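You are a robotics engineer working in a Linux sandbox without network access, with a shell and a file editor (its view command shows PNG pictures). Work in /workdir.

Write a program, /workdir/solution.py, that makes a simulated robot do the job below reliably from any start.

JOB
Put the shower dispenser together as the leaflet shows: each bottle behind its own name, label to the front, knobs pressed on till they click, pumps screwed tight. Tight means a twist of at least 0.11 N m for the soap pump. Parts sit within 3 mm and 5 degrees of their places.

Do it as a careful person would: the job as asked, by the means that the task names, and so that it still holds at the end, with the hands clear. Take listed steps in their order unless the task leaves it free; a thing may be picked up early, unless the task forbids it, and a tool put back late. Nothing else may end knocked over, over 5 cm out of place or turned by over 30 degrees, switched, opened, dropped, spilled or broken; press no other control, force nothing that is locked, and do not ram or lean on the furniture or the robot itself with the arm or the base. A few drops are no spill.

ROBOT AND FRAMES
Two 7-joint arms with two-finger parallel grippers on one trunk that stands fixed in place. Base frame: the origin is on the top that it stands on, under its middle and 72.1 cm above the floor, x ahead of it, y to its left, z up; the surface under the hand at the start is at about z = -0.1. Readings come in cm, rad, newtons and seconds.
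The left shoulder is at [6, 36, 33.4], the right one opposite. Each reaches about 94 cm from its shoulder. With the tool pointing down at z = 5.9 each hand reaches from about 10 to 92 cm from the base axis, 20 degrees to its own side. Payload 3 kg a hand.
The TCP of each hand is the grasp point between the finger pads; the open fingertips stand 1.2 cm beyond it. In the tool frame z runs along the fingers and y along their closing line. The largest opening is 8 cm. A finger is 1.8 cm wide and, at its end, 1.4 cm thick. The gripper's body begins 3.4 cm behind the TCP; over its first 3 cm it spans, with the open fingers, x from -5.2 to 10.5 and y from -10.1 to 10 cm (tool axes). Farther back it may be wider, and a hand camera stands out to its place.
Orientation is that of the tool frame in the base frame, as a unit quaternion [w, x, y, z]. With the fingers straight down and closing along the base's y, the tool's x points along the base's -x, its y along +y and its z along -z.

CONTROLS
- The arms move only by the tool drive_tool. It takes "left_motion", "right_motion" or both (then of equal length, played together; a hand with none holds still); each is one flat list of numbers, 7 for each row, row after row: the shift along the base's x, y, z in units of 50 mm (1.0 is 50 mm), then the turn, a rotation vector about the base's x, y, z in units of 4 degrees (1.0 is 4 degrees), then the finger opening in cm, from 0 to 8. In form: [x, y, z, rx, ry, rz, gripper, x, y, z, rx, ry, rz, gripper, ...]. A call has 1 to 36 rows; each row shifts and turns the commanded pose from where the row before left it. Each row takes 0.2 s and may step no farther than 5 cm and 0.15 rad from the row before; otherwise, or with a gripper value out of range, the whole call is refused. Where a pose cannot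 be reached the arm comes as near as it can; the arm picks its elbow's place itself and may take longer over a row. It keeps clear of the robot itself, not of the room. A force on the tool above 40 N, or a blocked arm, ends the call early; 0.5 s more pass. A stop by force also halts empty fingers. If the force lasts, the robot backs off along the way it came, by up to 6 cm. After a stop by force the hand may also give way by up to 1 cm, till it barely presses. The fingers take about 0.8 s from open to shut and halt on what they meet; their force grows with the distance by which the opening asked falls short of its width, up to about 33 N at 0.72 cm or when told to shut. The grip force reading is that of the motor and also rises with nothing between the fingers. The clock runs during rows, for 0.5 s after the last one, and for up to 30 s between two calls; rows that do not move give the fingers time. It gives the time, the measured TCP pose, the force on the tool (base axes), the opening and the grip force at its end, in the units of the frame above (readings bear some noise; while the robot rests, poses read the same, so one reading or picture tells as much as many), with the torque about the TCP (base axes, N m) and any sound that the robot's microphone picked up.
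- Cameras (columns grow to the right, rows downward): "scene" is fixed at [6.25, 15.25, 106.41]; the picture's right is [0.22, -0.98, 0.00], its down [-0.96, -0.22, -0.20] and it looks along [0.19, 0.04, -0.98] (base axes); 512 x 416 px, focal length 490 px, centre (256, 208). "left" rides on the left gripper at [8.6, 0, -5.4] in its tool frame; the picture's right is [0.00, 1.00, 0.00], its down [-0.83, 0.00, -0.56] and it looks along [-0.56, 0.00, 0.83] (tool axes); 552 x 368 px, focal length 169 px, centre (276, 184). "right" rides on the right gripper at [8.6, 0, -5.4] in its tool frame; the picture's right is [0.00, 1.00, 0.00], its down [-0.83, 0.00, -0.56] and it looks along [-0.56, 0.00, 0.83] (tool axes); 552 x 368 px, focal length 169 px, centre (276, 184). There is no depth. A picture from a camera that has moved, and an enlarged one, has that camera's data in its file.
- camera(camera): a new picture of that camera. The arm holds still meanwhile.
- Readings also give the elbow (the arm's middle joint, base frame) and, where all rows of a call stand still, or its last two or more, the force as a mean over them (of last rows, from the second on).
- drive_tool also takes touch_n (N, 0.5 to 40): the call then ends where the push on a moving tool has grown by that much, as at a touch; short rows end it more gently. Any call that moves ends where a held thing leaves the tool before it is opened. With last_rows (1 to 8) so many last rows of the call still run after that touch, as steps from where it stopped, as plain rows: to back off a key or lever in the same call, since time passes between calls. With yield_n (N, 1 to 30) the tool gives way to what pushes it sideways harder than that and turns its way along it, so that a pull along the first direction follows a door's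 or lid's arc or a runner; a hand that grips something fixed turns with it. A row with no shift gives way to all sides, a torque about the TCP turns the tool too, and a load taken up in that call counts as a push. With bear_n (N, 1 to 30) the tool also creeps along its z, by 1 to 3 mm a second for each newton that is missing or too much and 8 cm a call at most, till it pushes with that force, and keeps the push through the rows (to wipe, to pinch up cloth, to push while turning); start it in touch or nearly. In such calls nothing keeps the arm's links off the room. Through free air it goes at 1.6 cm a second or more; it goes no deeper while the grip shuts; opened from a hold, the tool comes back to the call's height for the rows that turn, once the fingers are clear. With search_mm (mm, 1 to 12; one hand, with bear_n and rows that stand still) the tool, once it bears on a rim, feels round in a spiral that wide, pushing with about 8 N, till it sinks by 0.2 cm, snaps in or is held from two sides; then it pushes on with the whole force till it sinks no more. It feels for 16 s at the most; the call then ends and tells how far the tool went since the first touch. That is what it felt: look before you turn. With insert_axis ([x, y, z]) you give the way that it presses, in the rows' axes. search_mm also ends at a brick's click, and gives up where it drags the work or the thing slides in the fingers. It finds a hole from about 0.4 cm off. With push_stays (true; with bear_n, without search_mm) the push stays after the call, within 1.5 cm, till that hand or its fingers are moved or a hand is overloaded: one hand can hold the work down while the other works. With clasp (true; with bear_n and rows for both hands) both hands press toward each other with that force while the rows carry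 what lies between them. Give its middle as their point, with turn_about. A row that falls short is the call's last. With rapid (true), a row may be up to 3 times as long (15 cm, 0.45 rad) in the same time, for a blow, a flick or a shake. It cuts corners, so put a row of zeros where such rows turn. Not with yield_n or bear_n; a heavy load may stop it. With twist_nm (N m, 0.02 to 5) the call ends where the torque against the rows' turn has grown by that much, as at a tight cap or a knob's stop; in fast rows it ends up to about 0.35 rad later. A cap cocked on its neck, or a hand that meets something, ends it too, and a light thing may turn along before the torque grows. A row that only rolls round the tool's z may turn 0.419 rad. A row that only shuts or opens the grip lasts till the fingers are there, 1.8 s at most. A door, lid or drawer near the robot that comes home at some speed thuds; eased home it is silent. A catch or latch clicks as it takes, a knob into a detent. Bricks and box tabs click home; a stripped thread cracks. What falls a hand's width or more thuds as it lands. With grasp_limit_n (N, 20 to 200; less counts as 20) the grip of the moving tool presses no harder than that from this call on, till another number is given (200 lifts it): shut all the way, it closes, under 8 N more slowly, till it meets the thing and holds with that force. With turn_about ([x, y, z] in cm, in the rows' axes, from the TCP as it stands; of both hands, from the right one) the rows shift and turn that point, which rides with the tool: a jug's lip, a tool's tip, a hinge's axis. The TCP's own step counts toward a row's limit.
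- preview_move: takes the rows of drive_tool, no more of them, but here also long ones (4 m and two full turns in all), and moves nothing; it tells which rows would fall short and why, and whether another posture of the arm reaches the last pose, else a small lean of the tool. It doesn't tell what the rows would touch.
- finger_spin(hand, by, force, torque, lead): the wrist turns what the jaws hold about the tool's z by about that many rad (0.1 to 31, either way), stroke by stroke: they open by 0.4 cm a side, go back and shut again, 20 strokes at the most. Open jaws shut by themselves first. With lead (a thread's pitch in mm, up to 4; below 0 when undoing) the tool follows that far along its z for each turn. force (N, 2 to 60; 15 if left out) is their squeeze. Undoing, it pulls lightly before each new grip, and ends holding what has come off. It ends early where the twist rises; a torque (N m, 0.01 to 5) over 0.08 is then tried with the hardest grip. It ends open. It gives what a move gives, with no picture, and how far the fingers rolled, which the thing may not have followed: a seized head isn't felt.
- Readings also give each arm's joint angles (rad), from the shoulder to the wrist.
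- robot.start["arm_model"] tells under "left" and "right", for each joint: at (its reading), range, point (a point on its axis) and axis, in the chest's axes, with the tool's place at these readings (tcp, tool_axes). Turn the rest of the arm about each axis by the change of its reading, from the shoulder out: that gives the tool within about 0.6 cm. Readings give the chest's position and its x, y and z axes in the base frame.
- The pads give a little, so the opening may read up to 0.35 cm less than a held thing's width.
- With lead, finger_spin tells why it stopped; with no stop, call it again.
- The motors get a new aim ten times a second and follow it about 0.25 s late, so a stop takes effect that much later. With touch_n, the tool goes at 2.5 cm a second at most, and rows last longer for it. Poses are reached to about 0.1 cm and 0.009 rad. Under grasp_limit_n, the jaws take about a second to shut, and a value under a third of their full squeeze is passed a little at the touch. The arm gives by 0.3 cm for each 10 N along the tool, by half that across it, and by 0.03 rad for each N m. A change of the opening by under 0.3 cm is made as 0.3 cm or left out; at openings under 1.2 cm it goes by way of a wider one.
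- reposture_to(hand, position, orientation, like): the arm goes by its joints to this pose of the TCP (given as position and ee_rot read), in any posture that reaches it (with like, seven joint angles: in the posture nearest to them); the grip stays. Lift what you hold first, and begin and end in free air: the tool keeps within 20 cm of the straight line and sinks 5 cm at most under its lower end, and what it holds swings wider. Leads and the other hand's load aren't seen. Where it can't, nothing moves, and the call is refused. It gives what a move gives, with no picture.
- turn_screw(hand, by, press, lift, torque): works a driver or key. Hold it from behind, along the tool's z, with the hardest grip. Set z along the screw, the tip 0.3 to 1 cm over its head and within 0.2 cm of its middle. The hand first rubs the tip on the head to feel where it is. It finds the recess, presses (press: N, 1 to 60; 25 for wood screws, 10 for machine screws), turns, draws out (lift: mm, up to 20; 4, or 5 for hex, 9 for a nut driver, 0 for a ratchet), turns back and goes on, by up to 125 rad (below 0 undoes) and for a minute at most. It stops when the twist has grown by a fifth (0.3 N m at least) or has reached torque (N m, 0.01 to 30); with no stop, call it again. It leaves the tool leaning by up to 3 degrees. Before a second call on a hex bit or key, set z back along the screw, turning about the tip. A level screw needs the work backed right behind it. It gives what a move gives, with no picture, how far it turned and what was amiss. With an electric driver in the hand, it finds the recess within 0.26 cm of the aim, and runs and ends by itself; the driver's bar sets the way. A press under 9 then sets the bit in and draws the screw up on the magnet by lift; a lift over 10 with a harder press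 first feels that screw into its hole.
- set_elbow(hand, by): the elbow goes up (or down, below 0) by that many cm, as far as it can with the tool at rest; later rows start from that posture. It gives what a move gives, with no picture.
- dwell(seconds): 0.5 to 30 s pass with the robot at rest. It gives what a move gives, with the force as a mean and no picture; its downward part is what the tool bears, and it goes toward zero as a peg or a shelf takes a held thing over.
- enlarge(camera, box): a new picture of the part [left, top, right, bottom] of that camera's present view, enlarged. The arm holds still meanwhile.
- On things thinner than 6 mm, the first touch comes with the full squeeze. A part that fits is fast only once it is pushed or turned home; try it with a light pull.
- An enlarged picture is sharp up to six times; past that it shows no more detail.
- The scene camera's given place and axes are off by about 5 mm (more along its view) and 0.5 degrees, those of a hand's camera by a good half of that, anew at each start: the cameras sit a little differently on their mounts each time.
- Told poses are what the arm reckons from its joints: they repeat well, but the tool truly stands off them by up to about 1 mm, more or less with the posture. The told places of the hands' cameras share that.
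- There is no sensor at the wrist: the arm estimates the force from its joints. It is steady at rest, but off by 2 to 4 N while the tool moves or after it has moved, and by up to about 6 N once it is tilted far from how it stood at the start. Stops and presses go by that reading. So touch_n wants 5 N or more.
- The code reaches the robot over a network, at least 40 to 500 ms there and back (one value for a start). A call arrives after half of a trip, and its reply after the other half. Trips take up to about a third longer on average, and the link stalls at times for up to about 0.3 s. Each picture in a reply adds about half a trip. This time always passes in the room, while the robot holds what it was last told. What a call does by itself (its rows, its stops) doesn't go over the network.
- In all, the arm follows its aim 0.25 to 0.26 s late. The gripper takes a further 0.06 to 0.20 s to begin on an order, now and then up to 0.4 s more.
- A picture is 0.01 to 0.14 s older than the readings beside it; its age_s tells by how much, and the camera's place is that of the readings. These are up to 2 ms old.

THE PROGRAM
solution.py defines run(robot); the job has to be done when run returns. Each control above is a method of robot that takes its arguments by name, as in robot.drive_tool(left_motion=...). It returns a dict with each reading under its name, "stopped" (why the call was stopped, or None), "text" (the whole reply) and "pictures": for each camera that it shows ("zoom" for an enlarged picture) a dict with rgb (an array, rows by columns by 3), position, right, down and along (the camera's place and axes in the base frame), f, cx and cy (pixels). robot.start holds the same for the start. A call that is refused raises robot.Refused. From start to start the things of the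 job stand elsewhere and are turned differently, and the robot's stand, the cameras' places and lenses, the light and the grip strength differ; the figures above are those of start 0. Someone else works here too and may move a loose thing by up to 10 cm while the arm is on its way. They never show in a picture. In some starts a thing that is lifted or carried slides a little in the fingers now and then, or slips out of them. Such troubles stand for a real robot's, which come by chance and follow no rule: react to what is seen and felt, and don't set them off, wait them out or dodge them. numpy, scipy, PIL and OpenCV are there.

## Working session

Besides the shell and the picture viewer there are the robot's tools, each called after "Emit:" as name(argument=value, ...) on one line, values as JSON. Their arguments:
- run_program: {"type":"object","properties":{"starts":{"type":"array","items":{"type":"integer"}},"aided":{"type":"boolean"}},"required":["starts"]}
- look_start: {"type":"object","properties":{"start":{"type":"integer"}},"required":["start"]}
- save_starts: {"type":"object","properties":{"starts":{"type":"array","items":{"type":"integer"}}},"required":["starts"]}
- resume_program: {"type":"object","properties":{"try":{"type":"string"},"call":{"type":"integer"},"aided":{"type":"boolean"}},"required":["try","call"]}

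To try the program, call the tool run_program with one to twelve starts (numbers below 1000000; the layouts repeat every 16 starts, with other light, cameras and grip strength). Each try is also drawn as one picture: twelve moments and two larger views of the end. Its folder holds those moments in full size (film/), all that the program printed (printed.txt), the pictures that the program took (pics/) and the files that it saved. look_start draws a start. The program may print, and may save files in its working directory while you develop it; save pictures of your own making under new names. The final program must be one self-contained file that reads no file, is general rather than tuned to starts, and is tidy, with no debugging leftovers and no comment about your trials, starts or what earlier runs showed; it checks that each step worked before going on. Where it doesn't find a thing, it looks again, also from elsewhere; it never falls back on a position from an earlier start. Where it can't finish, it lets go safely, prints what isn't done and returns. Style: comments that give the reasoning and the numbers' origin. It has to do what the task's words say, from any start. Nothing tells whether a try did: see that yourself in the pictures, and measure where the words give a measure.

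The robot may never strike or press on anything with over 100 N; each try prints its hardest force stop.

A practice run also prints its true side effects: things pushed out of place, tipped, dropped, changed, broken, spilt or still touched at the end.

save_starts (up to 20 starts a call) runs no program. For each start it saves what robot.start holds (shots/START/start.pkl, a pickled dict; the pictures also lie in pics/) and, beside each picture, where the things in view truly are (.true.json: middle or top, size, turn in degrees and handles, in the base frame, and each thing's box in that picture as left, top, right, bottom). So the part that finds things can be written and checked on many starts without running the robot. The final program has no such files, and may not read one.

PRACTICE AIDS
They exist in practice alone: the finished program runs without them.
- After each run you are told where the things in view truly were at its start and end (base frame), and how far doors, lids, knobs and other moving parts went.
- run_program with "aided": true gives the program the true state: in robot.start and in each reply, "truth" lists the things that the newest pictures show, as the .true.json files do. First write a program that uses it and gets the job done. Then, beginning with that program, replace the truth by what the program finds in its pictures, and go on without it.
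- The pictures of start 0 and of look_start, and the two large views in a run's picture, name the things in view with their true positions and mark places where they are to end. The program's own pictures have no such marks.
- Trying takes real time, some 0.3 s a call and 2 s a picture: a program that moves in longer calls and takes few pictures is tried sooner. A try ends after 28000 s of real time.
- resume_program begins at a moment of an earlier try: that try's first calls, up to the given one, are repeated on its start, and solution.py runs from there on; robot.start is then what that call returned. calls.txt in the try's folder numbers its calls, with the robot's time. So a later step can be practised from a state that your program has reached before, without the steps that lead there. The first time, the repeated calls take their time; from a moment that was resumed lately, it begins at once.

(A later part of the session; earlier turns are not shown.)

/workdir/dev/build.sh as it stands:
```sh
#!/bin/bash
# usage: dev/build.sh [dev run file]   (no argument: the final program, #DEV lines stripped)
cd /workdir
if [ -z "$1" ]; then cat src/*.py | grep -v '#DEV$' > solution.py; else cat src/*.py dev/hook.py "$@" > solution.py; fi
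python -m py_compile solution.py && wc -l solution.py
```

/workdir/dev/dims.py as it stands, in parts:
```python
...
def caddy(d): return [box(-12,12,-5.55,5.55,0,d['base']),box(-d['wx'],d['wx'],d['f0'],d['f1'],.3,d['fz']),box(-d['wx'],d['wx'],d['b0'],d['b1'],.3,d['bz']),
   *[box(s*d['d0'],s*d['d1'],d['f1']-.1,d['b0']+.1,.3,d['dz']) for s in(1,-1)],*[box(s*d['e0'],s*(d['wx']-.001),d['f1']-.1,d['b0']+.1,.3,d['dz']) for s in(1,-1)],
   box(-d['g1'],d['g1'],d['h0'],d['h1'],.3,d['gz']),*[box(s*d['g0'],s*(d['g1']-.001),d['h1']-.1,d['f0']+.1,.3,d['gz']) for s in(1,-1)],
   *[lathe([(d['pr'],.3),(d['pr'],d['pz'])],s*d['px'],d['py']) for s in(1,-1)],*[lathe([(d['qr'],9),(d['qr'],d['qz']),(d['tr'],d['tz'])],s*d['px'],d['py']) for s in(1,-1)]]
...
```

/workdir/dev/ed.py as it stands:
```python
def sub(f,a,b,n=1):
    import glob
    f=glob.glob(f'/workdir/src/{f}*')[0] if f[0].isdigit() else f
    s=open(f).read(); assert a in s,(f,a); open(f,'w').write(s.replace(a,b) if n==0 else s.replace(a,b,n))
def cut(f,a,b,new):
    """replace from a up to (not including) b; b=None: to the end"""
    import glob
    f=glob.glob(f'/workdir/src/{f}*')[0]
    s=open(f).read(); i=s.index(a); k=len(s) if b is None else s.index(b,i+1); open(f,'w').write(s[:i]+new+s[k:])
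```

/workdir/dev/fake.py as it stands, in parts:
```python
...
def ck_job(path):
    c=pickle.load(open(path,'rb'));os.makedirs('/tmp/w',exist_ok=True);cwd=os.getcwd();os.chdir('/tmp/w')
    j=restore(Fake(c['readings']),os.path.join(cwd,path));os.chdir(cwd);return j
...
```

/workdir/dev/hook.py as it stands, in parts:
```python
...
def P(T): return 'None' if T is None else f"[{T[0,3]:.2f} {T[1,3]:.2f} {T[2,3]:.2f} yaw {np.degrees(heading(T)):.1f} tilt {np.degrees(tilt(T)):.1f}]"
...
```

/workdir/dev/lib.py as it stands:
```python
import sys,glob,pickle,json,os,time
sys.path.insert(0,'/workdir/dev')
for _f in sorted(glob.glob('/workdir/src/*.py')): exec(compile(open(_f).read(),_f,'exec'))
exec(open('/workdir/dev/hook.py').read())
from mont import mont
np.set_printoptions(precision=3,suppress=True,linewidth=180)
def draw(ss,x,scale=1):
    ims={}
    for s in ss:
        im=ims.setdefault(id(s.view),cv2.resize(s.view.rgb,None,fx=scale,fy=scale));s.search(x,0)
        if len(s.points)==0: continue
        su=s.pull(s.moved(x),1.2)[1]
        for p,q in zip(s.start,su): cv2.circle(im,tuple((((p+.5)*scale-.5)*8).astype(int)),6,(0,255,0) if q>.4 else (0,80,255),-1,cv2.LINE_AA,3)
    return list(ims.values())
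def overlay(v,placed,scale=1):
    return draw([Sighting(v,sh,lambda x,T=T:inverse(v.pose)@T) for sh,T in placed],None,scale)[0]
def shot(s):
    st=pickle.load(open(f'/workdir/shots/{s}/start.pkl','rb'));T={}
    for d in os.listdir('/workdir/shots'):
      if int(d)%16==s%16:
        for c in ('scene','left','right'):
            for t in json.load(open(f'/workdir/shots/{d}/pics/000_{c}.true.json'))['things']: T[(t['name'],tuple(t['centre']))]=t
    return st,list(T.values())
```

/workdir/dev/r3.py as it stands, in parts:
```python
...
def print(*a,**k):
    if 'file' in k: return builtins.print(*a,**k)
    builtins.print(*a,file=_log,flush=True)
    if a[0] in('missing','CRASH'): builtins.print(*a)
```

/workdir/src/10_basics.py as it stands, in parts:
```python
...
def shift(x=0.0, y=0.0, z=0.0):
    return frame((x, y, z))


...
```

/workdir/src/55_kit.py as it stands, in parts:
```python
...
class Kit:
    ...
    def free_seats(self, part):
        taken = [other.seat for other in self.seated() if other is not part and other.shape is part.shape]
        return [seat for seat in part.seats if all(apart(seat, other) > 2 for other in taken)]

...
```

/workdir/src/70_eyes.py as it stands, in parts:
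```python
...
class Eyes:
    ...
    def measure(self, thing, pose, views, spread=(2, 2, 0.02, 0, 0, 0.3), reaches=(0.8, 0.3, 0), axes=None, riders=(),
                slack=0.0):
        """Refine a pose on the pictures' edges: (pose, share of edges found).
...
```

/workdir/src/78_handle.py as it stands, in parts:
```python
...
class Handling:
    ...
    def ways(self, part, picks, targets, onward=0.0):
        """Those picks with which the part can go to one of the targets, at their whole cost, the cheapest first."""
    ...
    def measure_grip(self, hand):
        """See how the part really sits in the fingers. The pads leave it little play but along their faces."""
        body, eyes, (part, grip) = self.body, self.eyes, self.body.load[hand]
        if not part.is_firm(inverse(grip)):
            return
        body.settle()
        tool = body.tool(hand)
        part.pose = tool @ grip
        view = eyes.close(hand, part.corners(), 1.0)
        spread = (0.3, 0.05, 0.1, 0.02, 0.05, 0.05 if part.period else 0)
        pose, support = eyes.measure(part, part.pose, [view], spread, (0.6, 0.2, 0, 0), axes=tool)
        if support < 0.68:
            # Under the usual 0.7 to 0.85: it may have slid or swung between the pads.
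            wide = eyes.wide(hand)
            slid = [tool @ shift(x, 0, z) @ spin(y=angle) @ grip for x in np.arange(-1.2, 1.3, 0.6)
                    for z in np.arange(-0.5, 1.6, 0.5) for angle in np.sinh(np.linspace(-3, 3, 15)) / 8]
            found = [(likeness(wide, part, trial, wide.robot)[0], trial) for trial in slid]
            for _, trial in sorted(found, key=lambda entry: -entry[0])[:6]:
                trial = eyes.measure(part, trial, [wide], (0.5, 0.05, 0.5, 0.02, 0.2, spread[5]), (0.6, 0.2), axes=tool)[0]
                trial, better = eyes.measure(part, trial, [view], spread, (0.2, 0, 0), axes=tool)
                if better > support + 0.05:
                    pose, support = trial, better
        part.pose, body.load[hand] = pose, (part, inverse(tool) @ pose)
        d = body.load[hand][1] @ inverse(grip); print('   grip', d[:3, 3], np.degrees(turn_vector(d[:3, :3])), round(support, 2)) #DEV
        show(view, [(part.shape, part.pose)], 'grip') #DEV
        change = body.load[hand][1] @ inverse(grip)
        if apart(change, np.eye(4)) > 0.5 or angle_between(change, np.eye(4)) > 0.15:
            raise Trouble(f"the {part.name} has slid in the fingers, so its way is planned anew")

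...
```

```bash
cd /workdir/dev && python - <<'EOF'
from ed import *
sub('78','''        pose, support = eyes.measure(part, part.pose, [view], spread, (0.6, 0.2, 0, 0), axes=tool)
''','''        # A wide search may lock on to edges behind the part, so one that expects no shift competes with it.
        pose, support = max((eyes.measure(part, part.pose, [view], *search, axes=tool) for search in
                             ((spread, (0.6, 0.2, 0, 0)), ((0.06, 0.05, 0.05, 0.01, 0.015, spread[5]), (0.15, 0, 0)))),
                            key=lambda entry: entry[1])
''')
EOF
cd ..; for s in 24 38 39; do echo == $s; grep -v "trial\|label\|legs\|press\|turned" runs/035_start$s/log.txt | grep -B7 -A9 TROUBLE | cut -c1-170; done; cat src/75_survey.py
```

```text
== 24
   grip [-0.03 -0.01 -0.02] [-0.03 -1.21  0.  ] 0.86
   lowered [-0.07 0.05 0.23 yaw 0.1 tilt 0.3] [-0.5  0.8  0.3] True
   eased [ 47.23 -25.41  12.21] [ 2.4 -1.1  5.8] heard: snap
   caddy [-0.06 -0.07 0.02 yaw -0.2 tilt 0.0] 0.73 [-0.06 -0.07 0.02 yaw -0.2 tilt 0.0] 0.73
   seat first knob [0.02 0.07 0.00 yaw 0.0 tilt 0.0] 0.85 [0.03 0.08 -0.01 yaw 0.0 tilt 0.1] 0.85
checkpoint 6 call 303
second knob: no hand can get at the second knob
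TROUBLE at call 303
checkpoint t303 call 303
seek second knob 0.58 [33.02 -47.68 1.04 yaw 25.2 tilt 90.0]
checkpoint x321 call 321
examined second knob 0.51 [32.37 -47.35 0.12 yaw -32.6 tilt 28.1]
RELAY
take second knob right 9.09 [0.19 -0.21 1.53 yaw -150.4 tilt 151.9] [-0.58  0.3  -0.11  2.85 -1.32 -0.03  0.78]
   confirm [32.09 -47.39 0.53 yaw -28.9 tilt 28.2] 0.48
second knob: the second knob is not where it was
TROUBLE at call 329
checkpoint t329 call 329
seek second knob 0.58 [32.27 -46.87 0.09 yaw -0.0 tilt 0.0]
checkpoint x347 call 347
examined second knob 0.74 [32.33 -46.81 -0.10 yaw 46.9 tilt 0.6]
take second knob right 1.87 [0.00 0.00 1.50 yaw 130.0 tilt 180.0] [-1.16  0.36  0.42  2.81 -1.56  0.14  0.85]
find second knob 0.84 [32.28 -46.84 0.10 yaw 42.8 tilt 0.0]
   width 1.8
   grip [ 0.05  0.04 -0.  ] [-0.2  -0.74  0.  ] 0.83
   caddy [0.04 0.07 0.01 yaw 0.1 tilt 0.0] 0.71 [0.05 0.08 0.02 yaw 0.4 tilt 0.0] 0.72
== 38
take second pump right 0.44 [0.00 0.00 4.00 yaw -90.0 tilt 180.0] [-0.25 -0.1  -0.12  2.81 -0.03  0.43 -0.36]
find second pump 0.72 [40.95 -49.37 9.45 yaw -89.6 tilt 0.0]
   width 2.23
   grip [-0.07 -0.06  0.02] [0.12 1.28 0.02] 0.75
   caddy [0.03 0.01 -0.02 yaw -0.0 tilt 0.0] 0.7 [0.03 0.01 -0.02 yaw -0.0 tilt 0.0] 0.7
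   grip [ 0.04 -0.02 -0.07] [-0.16 -1.28 -8.85] 0.78
second pump: the second pump has slid in the fingers, so its way is planned anew
TROUBLE at call 433
checkpoint t433 call 433
   caddy [-0.01 -0.00 0.00 yaw 0.0 tilt 0.0] 0.7 [-0.01 -0.00 0.00 yaw 0.0 tilt 0.0] 0.7
   grip [-0.01 -0.01  0.01] [-0.04  0.29  0.1 ] 0.76
   lowered [0.01 0.01 -0.13 yaw -0.1 tilt 0.1] [-0.6  1.2  0.7] False
   caddy [-0.01 0.06 -0.02 yaw 0.0 tilt 0.0] 0.68 [-0.01 0.06 -0.01 yaw 0.0 tilt 0.0] 0.68
   grip [-0.04  0.03  0.01] [0.06 0.71 0.16] 0.77
   lowered [0.04 0.07 -0.06 yaw 0.2 tilt 0.1] [-2.1  0.4  0.7] True
   width 2.23
   width 2.23
== 39
   grip [ 0.01 -0.03  0.03] [-0.45  0.04  0.09] 0.8
   station [54.97 12.59 -0.39 yaw -38.2 tilt 0.0]
   grip [-0.03 -0.01  0.05] [ 0.14  1.98 -0.07] 0.73
   lowered [-0.01 0.03 -0.05 yaw -0.1 tilt 0.1] [-0.4 -2.3  0.5] True
take drip dish left 0.87 [0.00 -1.85 1.80 yaw 180.0 tilt 180.0] [ 0.43  0.58  0.04  2.21 -0.06  0.35 -0.14]
find drip dish 0.6 [61.51 13.79 -0.38 yaw 141.4 tilt 0.0]
drip dish: the drip dish is not where it was
TROUBLE at call 82
checkpoint t82 call 82
seek drip dish 0.66 [61.64 13.83 -0.39 yaw 141.2 tilt 0.0]
checkpoint x100 call 100
examined drip dish 0.73 [61.54 13.88 1.38 yaw 141.2 tilt 179.7]
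   ripple 0.065
   ripple 0.059
   ripple 0.022
take drip dish left 1.36 [3.50 1.85 1.80 yaw -0.0 tilt 180.0] [ 0.36  0.61  0.03  2.14 -0.04  0.39 -0.26]
find drip dish 0.67 [61.57 13.86 -0.40 yaw 141.2 tilt 0.0]
   width 0.22
   grip [-0.02  0.08  0.05] [0.21 0.38 0.07] 0.75
   caddy [0.05 0.21 0.01 yaw -0.0 tilt 0.0] 0.71 [0.05 0.20 0.01 yaw -0.1 tilt 0.0] 0.71
   grip [-0.   -0.   -0.04] [-0.29 -0.6  -0.18] 0.76
drip dish: the drip dish slipped out of the fingers
TROUBLE at call 132
checkpoint t132 call 132
seek drip dish 0.22 [-1.48 -25.04 1.61 yaw -4.4 tilt 90.0]
checkpoint x157 call 157
examined drip dish 0.65 [30.32 -24.45 0.89 yaw 81.7 tilt 1.2]
   ripple 0.011
   ripple 0.009
   ripple 0.098
take drip dish left 1.3 [0.00 1.85 1.80 yaw 180.0 tilt 180.0] [ 0.88  0.79  0.34  1.8  -0.39  0.62 -3.41]
   confirm [30.27 -24.49 0.89 yaw 81.7 tilt 1.6] 0.72
--
   caddy [0.03 -0.02 0.01 yaw 0.0 tilt 0.0] 0.73 [0.03 -0.02 0.01 yaw 0.0 tilt 0.0] 0.73
   nozzle [0.3 0.2 0.3 0.3 0.3 0.3 0.3 0.3 0.3 0.5 0.9 0.9 0.5 0.4 0.3 0.2 0.2 0.2 0.2 0.3 0.3]
   seat second pump [-0.02 0.02 -0.00 yaw 0.7 tilt 0.0] 0.8 [-0.01 0.02 -0.08 yaw 1.0 tilt 0.4] 0.81
checkpoint 9 call 619
take third pump right 1.92 [0.00 0.00 4.00 yaw -65.0 tilt 162.8] [-0.47 -0.   -0.17  2.64 -0.01  0.8  -0.02]
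find third pump 0.7 [35.12 -57.72 9.00 yaw -92.6 tilt 0.0]
third pump: the third pump is not where it was
TROUBLE at call 627
checkpoint t627 call 627
seek third pump 0.55 [35.05 -57.72 9.01 yaw -91.8 tilt 0.0]
checkpoint x645 call 645
examined third pump 0.75 [35.13 -57.72 8.90 yaw -91.3 tilt 0.1]
take third pump right 2.3 [0.00 0.00 4.00 yaw -65.0 tilt 162.8] [-0.53 -0.05 -0.04  2.72 -0.41  0.68 -0.64]
find third pump 0.69 [35.16 -57.72 9.00 yaw -91.4 tilt 0.0]
   width 2.23
   grip [-0.15 -0.01  0.07] [ 0.42  1.54 -0.82] 0.7
   caddy [-0.04 -0.02 -0.02 yaw -0.0 tilt 0.0] 0.75 [-0.04 -0.02 -0.02 yaw -0.0 tilt 0.0] 0.75
# ---------------------------------------------------------------------------
# Keeping track of where things are
# ---------------------------------------------------------------------------

def patch(half_wide, y, low, high):
    """Sample points on an upright face."""
    return np.array([(x, y, z) for x in np.linspace(-half_wide, half_wide, 9) for z in np.linspace(low, high, 5)])


class Survey:
    """Finds the kit on the table, and keeps the things' poses up to date."""

    FOUND = 0.3         # a search score that only the thing itself reaches
    CLEAR = 0.45        # ... and that it reaches only in its true pose
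    SEEN = 0.5          # a rightly placed shape finds over 0.6 of its edges, a misplaced one under 0.4

    def __init__(self, kit, eyes):
        self.kit, self.eyes, self.body, self.room = kit, eyes, eyes.body, eyes.room
        self.first = [eyes.view(picture, camera) for camera, picture in eyes.robot.start["pictures"].items()]
        self.room.table, self.room.width = find_table(self.first)

    def begin(self):
        """Find the table, calibrate the cameras, and find all things. What stands tall comes first."""
        kit, room, eyes = self.kit, self.room, self.eyes
        views = self.overview()
        for hand in HANDS:
            eyes.find_fingers(hand, [view for view in self.first + views if view.camera == hand])
        room.table, room.width = find_table([view for view in self.first + views if view.camera != "scene"])
        views += [view for view in self.first if view.camera == "scene"]
        dump('survey.pkl', [raw(v) for v in views]) #DEV
        self.find((kit.leaflet, kit.caddy), views)
        self.locate(kit.leaflet, kit.caddy)
        room.cruise = BOTTLE_HIGH
        views += self.calibrate()
        for part in kit.parts:
            part.lose()
        self.find((*kit.bottles, kit.bar, kit.dish, *kit.pumps), views)
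        self.locate(*kit.bottles, kit.bar, kit.dish, *kit.pumps)
        self.find_rack(views)
        self.find(kit.knobs, views)
        self.locate(*kit.knobs)
        more = itertools.accumulate([view] for view in self.side_views(kit.caddy, kit.caddy.corners()))
        if not kit.bottles[0].seats and not any(self.read_names(views) for views in more):
            raise Trouble("the names on the caddy could not be read")
        room.bar_rest = kit.bar.pose
        for t in kit.things: print(t.name, P(t.pose), getattr(t, 'facing', '')) #DEV

    def overview(self):
        """Pictures nearly straight down, from over four spots of the table."""
        room, eyes, views = self.room, self.eyes, []
        for hand, across in (("left", 30), ("right", -4), ("right", -32), ("left", 10)):
            yaws = heading(room.table) + rad([-50, -25, 0, 25, 50])
            if eyes.stand_over(hand, apply(room.table, (-46, across, 0)), (44, 50), yaws, (0.3, 0.5), (0, 0.15)):
                views.append(eyes.wide(hand))
        return views

    def hands_for(self, spot):
        """An empty hand first, then the one with the spot nearer to the middle of its reach."""
        body = self.body
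        return sorted(HANDS, key=lambda hand: (body.load[hand] is not None,
                                               abs(np.linalg.norm((spot - body.arms[hand].shoulder)[:2]) - 48)))

    def looks(self, thing):
        """Fresh pictures: of where the thing last was, then of the nearest places that none has shown well yet."""
        eyes, room = self.eyes, self.room
        spots = room.spots(2.5, 3.0) + UP
        spots = spots[Blocks(room.placed() + self.body.fixed).gap(spots[:, None], 0.0) > 0.9]
        last = apply(room.table, (-46, 0, 0)) if thing.last_pose is None else apply(thing.last_pose, thing.shape.middle)
        odds = np.exp(-np.linalg.norm((spots - last)[:, :2], axis=1) / 12)
        nearness = np.exp(-np.sum((spots[:, None, :2] - spots[:, :2]) ** 2, 2) / 50)
        spot, yaws = np.r_[last[:2], room.level + 1], heading(room.table) + rad(np.arange(-120, 121, 30))
        for count in range(14):
            around = spot + box(-0.8, 0.8, -0.8, 0.8, 0, 0.5)

            def suits(eye):
                return count == 0 or room.share_in_sight(eye, around, thing) > 0.7

            for behind, hand in itertools.product(((0, 0.2), (0.4, 0.7)), self.hands_for(spot)):
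                if eyes.stand_over(hand, spot, (28, 34, 42), yaws, (0.2, 0.45), behind, suits):
                    view = eyes.wide(hand)
                    yield [view, eyes.close(hand, spot[None], 12.0), eyes.wide("scene")]
                    hidden = cv2.dilate(eyes.hidden(view, thing).astype(np.uint8), np.ones((7, 7), np.uint8))
                    shown = view.shows(spots) & (sample(hidden, view.project(spots)) == 0)
                    # From 45 cm a knob is only 7 pixels wide.
                    odds[shown] *= np.interp(np.linalg.norm(spots[shown] - view.pose[:3, 3], axis=1), (35, 60), (0.03, 1))
                    break
            odds *= 1 - np.exp(-np.sum((spots - spot) ** 2, 1) / 50)
            spot = spots[np.argmax(odds * (nearness @ odds))]

    def locate(self, *things):
        """Go looking for those of the things whose place isn't known. That may show that others have moved too."""
        for reviewing in (True, False):
            for thing in things:
                if thing.pose is None:
                    self.seek(thing, reviewing)

    def seek(self, thing, reviewing):
        examined = []
        for count, views in enumerate(self.looks(thing)):
            for moved in self.review(views[0]) if reviewing else ():
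                self.find([moved], views, self.CLEAR)
            if thing in self.kit.parts:
                score, guess = self.eyes.search(thing, views, thing.rests)
                print('seek', thing.name, round(score, 2), P(guess)) #DEV
                # On top of something it isn't found as a thing on the table, so its last place is examined too.
                guesses = [guess] * bool(score > 0.8 * self.FOUND) + [thing.last_pose] * (count == 0)
                for guess in guesses:
                    if thing.pose is None and guess is not None and all(apart(guess, other) > 3 for other in examined):
                        examined.append(guess)
                        self.examine(thing, guess)
            else:
                self.find([thing], views)
            if thing.pose is not None:
                return
        raise Trouble(f"the {thing.name} is nowhere to be seen")

    def examine(self, part, guess):
        """Find out from three sides how a part lies that was dropped, pushed or moved."""
        eyes, views = self.eyes, []
        around = np.vstack([apply(guess, part.shape.corners)] * 2)
        around[len(around) // 2:, 2] = self.room.level
        for view in self.side_views(part, around, 3.0):
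            views.append(view)
            if len(views) == 3:
                break
        dump(f'ex_{eyes.robot.n}.pkl', (self.kit.parts.index(part), guess, [raw(v) for v in views])); checkpoint(eyes, f'x{eyes.robot.n}') #DEV
        score, pose = eyes.search_freely(part, views, guess) if len(views) > 1 else (0, None)
        print('examined', part.name, round(score, 2), P(pose)) #DEV
        for v in views: show(v, [(part.shape, guess if pose is None else pose)], 'exam') #DEV
        if score > self.CLEAR:
            if part.shape is DISH and not self.ribs_agree(pose, views):
                pose = eyes.measure_freely(part, pose @ DISH.turned_over, views)[0]
                print('   turned over', P(pose)) #DEV
            pose = shift(z=max(0, self.room.level - apply(pose, part.shape.corners)[:, 2].min())) @ pose
            usual = shift(*pose[:2, 3], self.room.level) @ spin(z=heading(pose)) @ part.rests[0]
            usual, support = eyes.measure(part, usual, views, reaches=(0.6, 0.3, 0.1, 0), slack=0.03)
            part.fallen = tilt(pose) > part.STEEPEST
            # It most likely stands as usual, so any other pose has to fit better than that.
            part.askew = part.fallen or eyes.measure_freely(part, pose, views)[1] > support + 0.04
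            self.note(part, pose if part.askew else usual, views)
            seat = self.kit.seat_under(part) if self.kit.caddy.pose is not None else None
            if seat is not None:
                self.kit.put(part, seat)
                part.done = part.shape not in (KNOB, PUMP)

    @staticmethod
    def ribs_agree(pose, views):
        """Whether the dish's ribs show on the side that this pose takes for its top. Its outline hardly tells."""
        along, votes = np.linspace(-7, 7, 141), 0.0
        for view in views:
            line = sample(view.smooth(0.8).mean(2), view.project(apply(pose, np.outer(along, (1, 0, 0)) + DISH.middle)))
            line -= ndimage.gaussian_filter1d(line, 8)
            ripple = abs(np.mean(line * np.exp(2j * np.pi * along / RIB_PITCH)))    # 0.03 to 0.11 where they show
            votes += (ripple - 0.015) * unit(view.pose[:3, 3] - pose[:3, 3]) @ pose[:3, 2]
            print('   ripple', round(ripple, 3)) #DEV
        return votes > 0

    def review(self, view):
        """Check the loose things that this picture shows well. Returns those that are no longer there."""
        held = [load[0] for load in self.body.load.values() if load]
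        gone = []
        for part in self.kit.parts:
            if part.pose is not None and part.seat is None and part not in held:
                score, share = likeness(view, part, part.pose, self.eyes.hidden(view, part))
                sight = view.pose[:3, 3] - part.middle
                if share > 0.7 and np.linalg.norm(sight) < min(40, 2.2 * sight[2]):
                    if score < 0.35: print('   review', part.name, round(score, 2), round(share, 2)) #DEV
                    if score < 0.25:
                        gone.append(part)
        for part in gone:
            part.lose()
        return gone

    def find(self, things, views, enough=FOUND):
        """Look for things that stand in their usual way."""
        for thing in things:
            score, pose = self.eyes.search(self.kit.dispenser() if thing.shape is CADDY else thing, views)
            print('find', thing.name, round(score, 2), P(pose)) #DEV
            if score > enough:
                self.note(thing, pose, views)
                thing.askew = thing.fallen = False
            else:
                thing.lose()

    def confirm(self, part, view, roughly=False):
        """Measure the part anew, and raise Trouble unless it is about where it was taken to be."""
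        planned, middle = part.pose, part.middle
        if roughly:
            score, share = likeness(view, part, planned, self.eyes.hidden(view, part))
            if share < 0.6 or score > 0.55 or part.askew:
                return
        if not part.askew:
            self.find([part], [view])
        if part.askew or part.pose is None:
            # Against other things its colour may not tell, but its edges still do.
            spread = (0.3, 0.3, 0.02, 0.02, 0.02, 0.1)
            pose, support = self.eyes.measure(part, planned, [view], spread, (0.5, 0.2, 0), frame(middle))
            print('   confirm', P(pose), round(support, 2)) #DEV
            part.pose = pose if support > self.SEEN else None
        show(view, [(part.shape, planned if part.pose is None else part.pose)], 'pick') #DEV
        if part.pose is None or not part.has_stayed(planned, part.pose):
            part.last_pose = planned
            part.lose()
            raise Trouble(f"the {part.name} is not where it was")
        if roughly:
            part.pose = part.aligned(planned, part.pose)

    def note(self, thing, pose, views):
        """Take a newly found pose. Of those that look alike, keep the one nearest to the old."""
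        stayed = thing.pose is not None and thing.has_stayed(thing.pose, pose)
        thing.pose = pose = thing.aligned(pose, thing.pose) if stayed else pose
        if thing.shape is CADDY:
            self.kit.move_caddy(pose)
        if thing.shape is BOTTLE:
            thing.clues *= stayed
            self.read_label(thing, views)

    def find_rack(self, views):
        """The rack is as brown as the table, so it is found from the pumps that stand in it."""
        kit = self.kit
        spots = np.array([pump.pose[:2, 3] for pump in kit.pumps])
        along = np.linalg.svd(spots - spots.mean(0))[2][0]
        guess = shift(*spots.mean(0), self.room.level) @ spin(z=np.arctan2(along[1], along[0]))
        kit.rack.pose = self.eyes.measure(kit.rack, guess, views, (0.3, 0.3, 0, 0, 0, 0.03), (0.4, 0))[0]
        for pump in kit.pumps:
            pump.bearers = [kit.rack]

    def calibrate(self):
        """Both hand cameras see their own fingers, and the caddy from its front left and front right."""
        eyes, caddy, fingers, views, around = self.eyes, self.kit.caddy, [], [], []
        before = {hand: eyes.mount_error[hand].copy() for hand in HANDS}
        for hand in HANDS:
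            front = heading(caddy.pose) + np.pi / 2
            for yaws, behind in (((-75, -55, -35), (0.1, 0.4, 0.7)), ((10, 30, 50), (0.6, 0.8))):
                if eyes.stand_over(hand, caddy.middle, (23, 27), front + rad(yaws), (-0.2, 0, 0.25), behind) \
                        or eyes.stand_over(hand, caddy.middle, (25, 32), front + 2 * rad(yaws)):
                    views.append(eyes.close(hand, caddy.corners(), 1.5))
                fingers += eyes.finger_views(hand)
            around.append(eyes.wide(hand))
        dump('cal.pkl', [[raw(v) for v in vs] for vs in (fingers, views, around)]) #DEV
        support = eyes.calibrate(fingers, caddy, views) if views else 0
        print('cal', support, {h: np.round(e * [1, 1, 1, 57, 57, 57], 2) for h, e in eyes.mount_error.items()}, P(caddy.pose)) #DEV
        if support < self.SEEN:
            for hand in HANDS:
                eyes.mount_error[hand][:] = before[hand]
            caddy.lose()
            raise Trouble("the pictures of the caddy do not agree")
        self.room.level = caddy.pose[2, 3]
        self.read_names(views)
        return around

    def face_colour(self, thing, pose, points, colour, views):
        """How much a face that looks along -y has this colour, and how many pixels show it."""
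        total = pixels = 0.0
        spots = apply(pose, points)
        for view in views:
            sight = view.pose[:3, 3] - spots.mean(0)
            slant = -unit(sight) @ pose[:3, 1]
            shown = view.shows(spots, self.room.placed([thing]))
            shown &= sample(view.robot.astype(np.uint8), view.project(spots)) == 0
            if slant > 0.2 and shown.mean() > 0.5 and view.camera != "scene":
                area = np.ptp(points, axis=0)[[0, 2]].prod() * slant * shown.mean() * view.f ** 2 / (sight @ sight)
                total += area * sample(view.colours[colour], view.project(spots[shown])).mean()
                pixels += area
        return total / max(pixels, 1e-6), pixels

    def read_names(self, views):
        """Each name plate has the colour of its bottle."""
        caddy, bottles = self.kit.caddy, self.kit.bottles
        shares = np.array([[self.face_colour(caddy, caddy.pose @ shift(x), patch(2.7, -0.8, 2.9, 3.7), bottle.colour,
                                             views)[0] for x in (-PITCH, 0, PITCH)] for bottle in bottles])
        print('names', shares.round(2).tolist()) #DEV
        order = max(itertools.permutations(range(3)), key=lambda slots: shares[range(3), slots].sum())
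        if np.sort(shares[range(3), order])[1] > 0.25:
            for bottle, slot in zip(bottles, order):
                bottle.seats = [shift((slot - 1) * PITCH, ROW_Y, FLOOR)]
        return bool(bottles[0].seats)

    def read_label(self, bottle, views):
        """Turn the bottle's pose so that -y is the side most likely to have the label."""
        sides = [bottle.pose @ spin(z=k * np.pi / 2) for k in range(4)]
        bare, pixels = np.array([self.face_colour(bottle, side, patch(1.5, -2.62, 5.3, 7.2), bottle.colour, views)
                                 for side in sides]).T
        # A few pixels can mislead; some hundreds settle it.
        clues = (1 - 2 * bare) * np.minimum(pixels / 400, 1)
        clues = np.where(np.abs(clues) > 0.8 * np.abs(bottle.clues), clues, bottle.clues)
        print('   label', bottle.name, bare, pixels.round(), clues) #DEV
        front = int(np.argmax(clues + (0.1, 0, 0, 0)))
        bottle.pose, bottle.clues = sides[front], np.roll(clues, -front)

    def side_views(self, thing, points, spare=2.0):
        """Oblique pictures of these points, going round from the robot's side; if it is cramped, from farther off."""
        middle, used = (points.min(0) + points.max(0)) / 2, []

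        def suits(eye):
            return all(np.linalg.norm(eye - earlier) > 0.4 * eye[2] for earlier in used) \
                and self.room.share_in_sight(eye, points[::1 + len(points) // 40], thing) > least

        near, far = ((23, 30), (0.45, 0.7)), ((28, 36, 46), (0.1, 0.3, 0.55, 0.9))
        for (heights, behind), least in ((near, 0.7), (far, 0.7), (far, 0.3)):
            for side in (0, 90, -90, 180, 45, -45):
                yaws = heading(self.room.table) + rad(side + np.array([0, 25, -25]))
                for hand in self.hands_for(middle):
                    if self.eyes.stand_over(hand, middle, heights, yaws, (-0.2, 0.1), behind, suits):
                        self.body.set_opening(hand, 8)
                        view = self.eyes.close(hand, points, spare)
                        used.append(view.pose[:3, 3])
                        yield view
                        break

    def find_label(self, bottle):
        """Go round the bottle until its front is known. In a corner that may fail; it is then moved into the open."""
        for view in () if bottle.facing else self.side_views(bottle, bottle.corners()):
            self.confirm(bottle, view)
            if bottle.facing:
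                break

    def measure_caddy(self, hand, good_view=False):
        """A partial view tells the caddy's heading badly, so it keeps the old one unless it has plainly been moved."""
        caddy, eyes = self.kit.caddy, self.eyes
        views, riders = [eyes.close(hand, caddy.corners(), 1.0)], self.kit.seated()
        pose, support = eyes.measure(caddy, caddy.pose, views, (0.5, 0.5, 0.03, 0, 0, 0.05 if good_view else 0.001),
                                     (0.4, 0.15, 0), riders=riders)
        moved, better = eyes.measure(caddy, caddy.pose, views, (2, 2, 0.03, 0, 0, 0.2), (1.8, 0.9, 0.4, 0), riders=riders)
        print('   caddy', P(inverse(caddy.pose) @ pose), round(support, 2), P(inverse(caddy.pose) @ moved), round(better, 2)) #DEV
        if max(support, better) < self.SEEN:
            for thing in (caddy, *riders):
                thing.lose()
            raise Trouble("the caddy is not where it was")
        self.kit.move_caddy(moved if better > support + 0.06 else pose)
        show(views[0], [(t.shape, t.pose) for t in [caddy, *self.kit.seated()]], 'caddy', self.room) #DEV

    def view_seated(self, part):
        """A close picture of a part in the caddy: best from the front, but a pump from the side, where its nozzle shows."""
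        front = heading(self.kit.caddy.pose) + np.pi / 2
        best = ((55, 70, 85), (0.1, 0.3)) if part.shape is PUMP else ((5, 20, 40), (0.45, 0.65))
        signs = (-1) ** part.doubts if part.doubts else (1, -1)
        for sides, behind in (best, ((30, 50, 70, 100), (0, 0.25, 0.5))):
            for hand in sorted(HANDS, key=lambda hand: apart(self.body.tool(hand), part.pose)):
                if self.eyes.stand_over(hand, part.middle, (25, 30), front + rad(np.outer(signs, sides).ravel()),
                                        (-0.1, 0.2), behind):
                    self.body.set_opening(hand, 8)
                    self.measure_caddy(hand, good_view=True)
                    return self.eyes.close(hand, part.corners()[part.corners()[:, 2] > part.pose[2, 3] - 1], 1.5)
        raise NoWay(f"no hand can get a view of the {part.name}")

    def nozzle_lag(self, pump, view):
        """How far a seated pump has stayed behind the turn that the fingers gave it."""
        body = [(Shape(PUMP.solids[:3]), pump.pose)]
        hidden = view.robot | covered(view, body + [(PUMP, other.pose) for other in self.kit.pumps
                                                    if other.seat is not None and other is not pump])
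        nozzle = Thing("nozzle", NOZZLE, "dark", [])
        sighting = Sighting(view, NOZZLE, lambda x: inverse(view.pose) @ pump.pose @ spin(z=x[0]), body)
        # The nozzle meets a finger at 47 degrees, so it cannot lag much more than that.
        angles = rad(np.arange(-16, 65, 2))
        scores = [sighting.support([angle]) + np.prod(likeness(view, nozzle, pump.pose @ spin(z=angle), hidden))
                  for angle in angles]
        print('   nozzle', np.round(scores, 1)[::2]) #DEV
        return fit([sighting], [1.0], (0.2, 0), angles[[np.argmax(scores)]])[0]

    def is_in_seat(self, part, view):
        """Whether the picture shows the part where it should be, within the 3 mm and 5 degrees allowed.

        One picture tells height and lean badly, so a pose that differs in those has to fit clearly better."""
        yaw = 0.1 if part.period else 0
        pose, support = self.eyes.measure(part, part.pose, [view], (0.3, 0.3, 0.02, 0, 0, yaw), (0.3, 0.1, 0))
        raised, better = self.eyes.measure(part, part.pose, [view], (0.5, 0.5, 0.5, 0.05, 0.05, yaw), (0.8, 0.3, 0))
        print('   seat', part.name, P(inverse(part.pose) @ pose), round(support, 2), P(inverse(part.pose) @ raised), round(better, 2)) #DEV
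        if better > support + 0.13:
            pose, support = raised, better
        show(view, [(part.shape, pose)], 'seat') #DEV
        if part.shape is BOTTLE:
            self.read_label(part, [view])
        return support > 0.35 and apart(pose, part.pose) < 0.3 and angle_between(pose, part.pose) < rad(5)
```

```bash
cd /workdir/dev && cat ../src/55_kit.py; cat kck.py; grep -h "^second knob\|^third pump" ../runs/035_start24/log.txt ../runs/035_start39/log.txt | head; cat > /tmp/a6.py <<'EOF'
from fake import *
j=ck_job('../runs/035_start24/ck_6.pkl');p=j.kit.parts[6];H=j.handling
for k in range(3):
    picks=H.picks(p);seats=[j.kit.caddy.pose@s for s in j.kit.free_seats(p)]
    print(P(p.pose),len(picks),[round(x[0],1) for x in picks[:5]],len(H.ways(p,picks,seats)))
p.pose=shift(32.3,-46.83,p.pose[2,3])
picks=H.picks(p);print(len(picks),[(round(x[0],1),P(x[2])) for x in picks[:5]])
EOF
PYTHONPATH=$PYTHONPATH:. python /tmp/a6.py
```

```text
# ---------------------------------------------------------------------------
# The kit: how each part is held and where it belongs
# ---------------------------------------------------------------------------

def pointing_down(yaw, pitch=0.0):
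    """Tool axes with the fingers down. The hand camera looks along the heading yaw; pitch lowers its gaze."""
    return spin(z=yaw) @ spin(y=np.pi + pitch)


ALL_ROUND = rad(np.arange(0, 360, 30))
HALF_TURNS = (0, np.pi)
# A hand may lean about its closing line, which helps near an arm's foot and beside tall things.
LEANS = (0, 0.3, -0.3, 0.6, -0.6)
FINE_LEANS = (*LEANS, 0.15, -0.15, 0.45, -0.45, 0.8, -0.8)


def holds_at(places, yaws, leans=LEANS):
    """(cost, tool pose in the part's frame) for each (x, y, z, cost) place of the grasp point."""
    return [(cost + 3 * abs(lean), shift(x, y, z) @ pointing_down(yaw, lean))
            for x, y, z, cost in places for yaw in yaws for lean in leans]


def resting(shape, axes):
    """The pose of a shape that is turned like this, on the table's top and centred on the origin."""
    corners = apply(axes, shape.corners[shape.corners[:, 2] >= 0])
    return shift(*-corners.mean(0)[:2], -corners[:, 2].min()) @ axes


def lying(shape, roll=0.0, lean=np.pi / 2):
    return resting(shape, spin(y=lean) @ spin(z=roll))


def hand_uppermost(rests, hold):
    return max(rests, key=lambda rest: np.min(HAND_BALLS[:, :3] @ (rest @ hold)[2, :3]))


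# Where to take a part that has fallen over: (distance above its axis, height on the part, cost).
# The distance keeps the fingertips off the table, and the palm off a bottle's body.
FALLEN_GRASPS = {BOTTLE: [(1.4, 6.5, 0), (1.4, 4.0, 0.3), (0, 10.7, 1.0)],
                 KNOB: [(0.55, 1.7, 0), (0.55, 1.0, 0.5), (0, 0.4, 0)],
                 PUMP: [(0.2, 1.2, 0), (0.4, -3.0, 3.0), (0.7, -6.0, 4.0)]}
# (height, width): below that height a part has another width than where it is usually held.
LOWER_WIDTHS = {BOTTLE: [(9.0, 5.2)], PUMP: [(-1.0, 0.5), (2.6, 3.2)]}
# Less good holds for tight corners: a knob off the pads' middle, a bottle from the side, the dish by an end.
SPARE_HOLDS = {KNOB: [(cost, spin(z=yaw) @ hold) for yaw in rad(np.arange(0, 360, 6)) for cost, hold in
                      holds_at([(x, 0, 1.65, 1.0) for x in (0.5, -0.5)], [0], np.arange(-0.9, 0.91, 0.15))],
               BOTTLE: holds_at([(0, 0, 10.7, 0)], ALL_ROUND + rad(15), (*LEANS, 0.9, -0.9, -1.2)),
               DISH: holds_at([(x, 0, 1.8, 1.5) for x in (9.25, -9.25)], rad([90, -90]), LEANS[:3])}


class Part(Thing):
    """A thing that goes into the dispenser."""

    STEEPEST = 0.35     # rad: tilted farther than this it counts as fallen

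    def __init__(self, name, shape, colour, rests, period, width, holds, seats, entry):
        super().__init__(name, shape, colour, rests, period)
        self.width = width          # between the fingers, in its usual holds
        self.holds = holds
        self.fallen = False         # whether it lies so that its usual holds are no use
        self.seats = seats          # poses in the caddy's frame, all equally right
        self.entry = entry          # how far above its seat it can first touch something
        self.seat = None            # its pose in the caddy's frame, once it is in there
        self.done = False           # seen in its seat and, for a knob or a pump, made fast
        self.doubts = 0             # how often it has looked wrong there
        self.clicked = False        # of a knob
        self.turned = 0.0           # of a pump: how far down its thread it is (rad)
        self.clues = np.zeros(4)    # of a bottle, for each side from the front on: 1 has the label, -1 is bare

    def width_at(self, hold):
        return next((width for height, width in LOWER_WIDTHS.get(self.shape, []) if hold[2, 3] < height), self.width)

    def span_at(self, hold):
        """The room that it takes between fingers 2.2 cm wide, which is more if they cross it aslant."""
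        skew = np.arcsin(min(abs(hold[2, 1]), 0.99))
        return round(min(self.width_at(hold) / np.cos(skew) + 2.2 * np.tan(skew), 2 * self.shape.radius), 1)

    def is_firm(self, hold):
        """Whether this hold is good for more than pulling the part out of a corner."""
        return abs(hold[2, 1]) < 0.2 and hold[2, 3] > -1

    def is_ready(self, hold):
        """Whether it can go straight to its seat like this. A pump has to be held by its head for that."""
        return self.facing and self.is_firm(hold) and not (self.fallen and self.shape is PUMP)

    def present_holds(self, cornered):
        if not self.fallen:
            return self.holds + SPARE_HOLDS.get(self.shape, []) * cornered
        holds = self.fallen_holds(cornered)
        gaps = Blocks([(self.shape, np.eye(4))]).gap(*carried(np.array([hold for _, hold in holds]), HAND_BALLS))
        return [(cost, hold) for (cost, hold), gap in zip(holds, gaps)
                if gap > 0.4 and tilt(self.pose @ hold) > 1.9 and self.span_at(hold) < 6.7]

    def fallen_holds(self, cornered):
        """It is best taken with the hand leaning toward its top, so that the hand can also stand it up."""
        sides = ALL_ROUND[::3] if self.shape is BOTTLE else ALL_ROUND if tilt(self.pose) > 2.7 else \
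            np.arctan2(self.pose[2, 1], self.pose[2, 0]) + np.array([0, 0.3, -0.3] if cornered else [0])
        skews = np.arange(-3, 4) * 0.3 if cornered and tilt(self.pose) < 2.7 and self.shape is not KNOB else [0]
        holds = [(cost + 2.5 * abs(lean - 0.8) + 4 * abs(skew) ** 0.3,
                  spin(z=side) @ shift(x, 0, z) @ spin(x=skew) @ pointing_down(yaw, lean * np.cos(yaw)))
                 for side in sides for x, z, cost in FALLEN_GRASPS[self.shape] for skew in skews
                 for yaw in HALF_TURNS for lean in np.arange(0.05, 3.0, 0.3 if skew else 0.15)]
        if cornered and self.shape is KNOB:     # it is small enough to be pinched any way round
            above = inverse(self.pose) @ frame(self.middle + 0.6 * UP)
            holds += [(5 + abs(lean), above @ pointing_down(yaw, lean))
                      for yaw in rad(np.arange(0, 360, 8)) for lean in np.arange(-1, 1.01, 0.125)]
        return holds

    def stopovers(self, hold):
        """(cost, pose on the table) of the ways to leave the fallen part if this hold cannot stand it up."""
        # Lying in the open it offers better holds. A knob let go leaning by less than 40 degrees rights itself.
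        rolls = rad(np.arange(0, 360, 90 if self.shape is BOTTLE else 10))
        return [(cost, hand_uppermost([lying(self.shape, roll, lean) for roll in rolls], hold))
                for lean, cost in [(np.pi / 2, 8)] + [(0.45, 2), (2.1, 10)] * (self.shape is KNOB)]

    @property
    def facing(self):
        """Whether it is known which side is its front."""
        return self.shape is not BOTTLE or self.clues[0] > self.clues[1:].max() + 0.3


class Slab(Part):
    """The dish or the bar. Fallen, it is taken by one end, turned over in the air and laid down far end first."""

    STEEPEST = 0.5

    def width_at(self, hold):
        by_rim = abs(hold[1, 3]) > 1.65 or abs(hold[0, 3]) > 9
        return self.width if by_rim else np.ptp(self.shape.corners[:, 1:] @ hold[1:3, 1])

    def span_at(self, hold):
        return round(self.width_at(hold), 1)

    def is_firm(self, hold):
        return np.abs(hold[1:3, 1]).max() > 0.95

    def is_ready(self, hold):
        return self.is_firm(hold) and not self.fallen

    def fallen_holds(self, cornered):
        holds = []
        for side in ALL_ROUND[::1 if cornered else 3]:
            middle = frame(self.shape.middle) @ spin(x=side)
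            # On edge the pads have to cover the dish's rim; else they go as deep as the table lets them.
            above = 1.5 if abs(np.sin(side)) > 0.95 else 1.5 - np.ptp(self.shape.corners @ middle[:3, 2]) / 2
            holds += [(2.5 * abs(lean - 1.1) + (8.2 - x) / 2 + 4 * abs(np.sin(2 * side)),
                       middle @ spin(z=end) @ shift(x, 0, above) @ pointing_down(yaw, lean * np.cos(yaw)))
                      for end in HALF_TURNS for x in (8.2, 4, 0) for yaw in HALF_TURNS
                      for lean in np.arange(-0.6, 1.6, 0.15)]
        return holds

    def stopovers(self, hold):
        sloping = [(5 * slope, lying(self.shape, lean=-slope * np.sign(hold[0, 3]))) for slope in (0.4, 0.6, 0.8, 1.0)]
        as_held = hand_uppermost([resting(self.shape, spin(x=side)) for side in ALL_ROUND], hold)
        return sloping * bool(self.is_firm(hold) and abs(hold[0, 3]) > 6) + [(14, as_held)]


class Kit:
    def __init__(self):
        upright, on_edge = [np.eye(4)], spin(x=np.pi / 2)
        self.leaflet = Thing("leaflet", LEAFLET, "print", upright)
        self.caddy = Thing("caddy", CADDY, "dark", upright)
        self.rack = Thing("rack", RACK, "wood", upright)
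        # No finger fits between the seated dish and the wall behind it, so it is pinched by its front rim,
        # with the fingertips just above the caddy's lip. Held far from its middle it tends to droop.
        self.dish = Slab("drip dish", DISH, "pale", [*upright, resting(DISH, on_edge)], np.pi, 0.3,
                         holds_at([(x, y, 1.8, x * x / 16) for x in (0, 3.5, -3.5, 7, -7) for y in (1.85, -1.85)],
                                  HALF_TURNS, FINE_LEANS),
                         [shift(0, DISH_Y, FLOOR) @ spin(z=yaw) for yaw in HALF_TURNS], 3.3)
        # By the neck, so that the hand may face any way. The name plates will give the seats.
        self.bottles = [Part(f"{name} bottle", BOTTLE, colour, [*upright, lying(BOTTLE)], np.pi / 2, 2.4,
                             holds_at([(0, 0, 10.7, 0)], ALL_ROUND), [], 4.0) for colour, name in BOTTLE_NAMES.items()]
        # The fingertips stay above its underside, which comes to lie on the bottles.
        self.bar = Slab("locking bar", BAR, "pale", [shift(z=BAR_REST), *upright, resting(BAR, on_edge)], np.pi, 4.0,
                        holds_at([(x, 0, 1.33, abs(x) / 2) for x in (0, 1.5, -1.5, 5.3, -5.3)], HALF_TURNS, FINE_LEANS),
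                        [shift(0, ROW_Y, SHOULDER) @ spin(z=yaw) for yaw in HALF_TURNS], 2.9)
        self.knobs = [Part(f"{nth} knob", KNOB, "pale", [*upright, lying(KNOB)], 0, 1.9,
                           holds_at([(0, 0, 1.5, 0)], rad(np.arange(0, 360, 10)), FINE_LEANS),
                           [shift(x, ROW_Y, SHOULDER + BAR_THICK) @ spin(z=yaw)
                            for x in (-POST_X, POST_X) for yaw in ALL_ROUND], 1.4) for nth in ("first", "second")]
        # By the head, with the nozzle between the fingers: at the collar they would sweep into the knobs.
        self.pumps = [Part(f"{nth} pump", PUMP, "dark", [shift(z=RACK_HIGH), *(lying(PUMP, roll) for roll in HALF_TURNS)],
                           2 * np.pi, 2.3,
                           holds_at([(0, 0, 4.0, 0)], rad([90, -90]), (0,))
                           + holds_at([(0, 0, 4.0, 0.5)], rad([65, 90, 115, -65, -90, -115])),
                           [shift(x, ROW_Y, THREAD_TOP) for x in (-PITCH, 0, PITCH)], TUBE + 1.2)
                      for nth in ("first", "second", "third")]
        self.parts = [self.dish, *self.bottles, self.bar, *self.knobs, *self.pumps]     # in the leaflet's order
        self.things = [self.leaflet, self.caddy, self.rack, *self.parts]

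    def seated(self):
        return [part for part in self.parts if part.seat is not None]

    def free_seats(self, part):
        taken = [other.seat for other in self.seated() if other is not part and other.shape is part.shape]
        return [seat for seat in part.seats if all(apart(seat, other) > 2 for other in taken)]

    def put(self, part, seat):
        part.seat, part.pose = seat, self.caddy.pose @ seat
        part.askew = part.fallen = False

    def seat_under(self, part):
        """The free seat that the part is in, within 3 mm and 5 degrees, or None. A loose knob stands higher."""
        for seat in self.free_seats(part) * bool(part.facing):
            off = inverse(self.caddy.pose @ seat) @ part.pose
            angle, rise = (tilt(off), 1.0) if part.shape is KNOB else (angle_between(off, np.eye(4)), 0.3)
            if np.hypot(*off[:2, 3]) < 0.3 and abs(off[2, 3]) < rise and angle < rad(5):
                return seat
        return None

    def dispenser(self):
        """The caddy with all that is in it, as one thing to look for."""
        solids = [apply(part.seat, solid) for part in self.seated() for solid in part.shape.solids]
        return Thing("caddy", Shape(CADDY.solids + solids, 0.5), "print", self.caddy.rests) if solids else self.caddy

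    def move_caddy(self, pose):
        self.caddy.pose = pose
        for part in self.seated():
            part.pose = pose @ part.seat


# kinematic continuation from a checkpoint: python kck.py ck [part index]
from kin import *
import resource
def kin_ck(path):
    j=ck_job(path);j.robot=j.body.robot=Kin(j);j.robot.w={h:j.body.opening(h) for h in HANDS};j.body.readings.update(j.robot.reply())
    S=j.survey;none=lambda *a,**k:None
    j.eyes.wide=j.eyes.close=S.find=S.confirm=S.measure_caddy=j.handling.measure_grip=S.find_label=none
    j.eyes.measure=lambda t,p,*a,**k:(p,.8);S.review=lambda *a:[];S.nozzle_lag=lambda *a:.5;S.is_in_seat=lambda *a:True
    return j
if __name__=='__main__':
    j=kin_ck(sys.argv[1]);quiet(True);j.ATTEMPTS=3
    t=j.kit.parts[int(sys.argv[2])];t0=time.time()
    print(j.assemble(t),time.time()-t0,resource.getrusage(resource.RUSAGE_SELF).ru_maxrss/1e3,'MB')
second knob [70.06 -36.41 0.09 yaw -2.1 tilt 0.0] True
third pump [42.78 -51.69 9.47 yaw -87.1 tilt 0.0] True
second knob: no hand can get at the second knob
second knob: the second knob is not where it was
second knob [27.90 -43.20 -0.39 yaw 2.6 tilt 0.0] True
third pump [35.00 -57.58 9.00 yaw -149.7 tilt 0.0] True
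third pump: the third pump is not where it was
[70.06 -36.41 0.09 yaw -2.1 tilt 0.0] 0 [] 0
[70.06 -36.41 0.09 yaw -2.1 tilt 0.0] 0 [] 0
[70.06 -36.41 0.09 yaw -2.1 tilt 0.0] 0 [] 0
58 [(np.float64(1.7), '[0.00 0.00 1.50 yaw 170.0 tilt 180.0]'), (np.float64(1.7), '[0.00 0.00 1.50 yaw 180.0 tilt 180.0]'), (np.float64(1.7), '[0.00 0.00 1.50 yaw -170.0 tilt 180.0]'), (np.float64(2.5), '[0.00 0.00 1.50 yaw 160.0 tilt 180.0]'), (np.float64(2.5), '[0.00 0.00 1.50 yaw -160.0 tilt 180.0]')]
```

```bash
cd /workdir
dev/build.sh dev/r0.py && cd dev && cat par.sh && ./par.sh kin.py -- 4 5 7 9 | cut -c1-420
```

```text
2855 solution.py
#!/bin/bash
# par.sh script opts -- items : splits the items over two processes
export OMP_NUM_THREADS=1 OPENBLAS_NUM_THREADS=1
cmd=(); while [ "$1" != "--" ]; do cmd+=("$1"); shift; done; shift
a=();b=();i=0; for x in "$@"; do if (( i++ % 2 )); then b+=($x); else a+=($x); fi; done
timeout 570 python "${cmd[@]}" "${a[@]}" > /tmp/a.txt 2>&1 & timeout 570 python "${cmd[@]}" "${b[@]}" > /tmp/b.txt 2>&1; wait; cat /tmp/a.txt /tmp/b.txt
4 OK di r5.3 r5.3 n | bo r0.1 | bo r0.1 | bo l0.1 | ba l0.2 | kn l0.4 | kn r2.5 | pu r0.6 | pu r0.6 | pu r0.2 [303 calls 54 swings 27s]
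7 OK di r6.7 | bo r0.6 | bo r2.0 | bo l0.2 | ba l0.1 | kn r6.0 r6.5 | kn r4.6 | pu r1.7 | pu r1.8 | pu r1.9 [299 calls 43 swings 27s]
5 OK di r3.7 n s0 l1.0 | bo l0.4 | bo l1.3 | bo l0.1 | ba l5.5 | kn l4.5 | kn r5.4 | pu r1.7 | pu r1.8 | pu r1.9 [329 calls 59 swings 45s]
9 OK di l2.1 | bo r2.3 n | bo r3.4 n r3.6 n l3.8 n l4.6 n l4.1 | bo l1.3 | ba r2.3 n r2.9 | kn r4.2 | kn r0.5 | pu l0.2 | pu l0.4 | pu r1.1 [325 calls 76 swings 60s]
```

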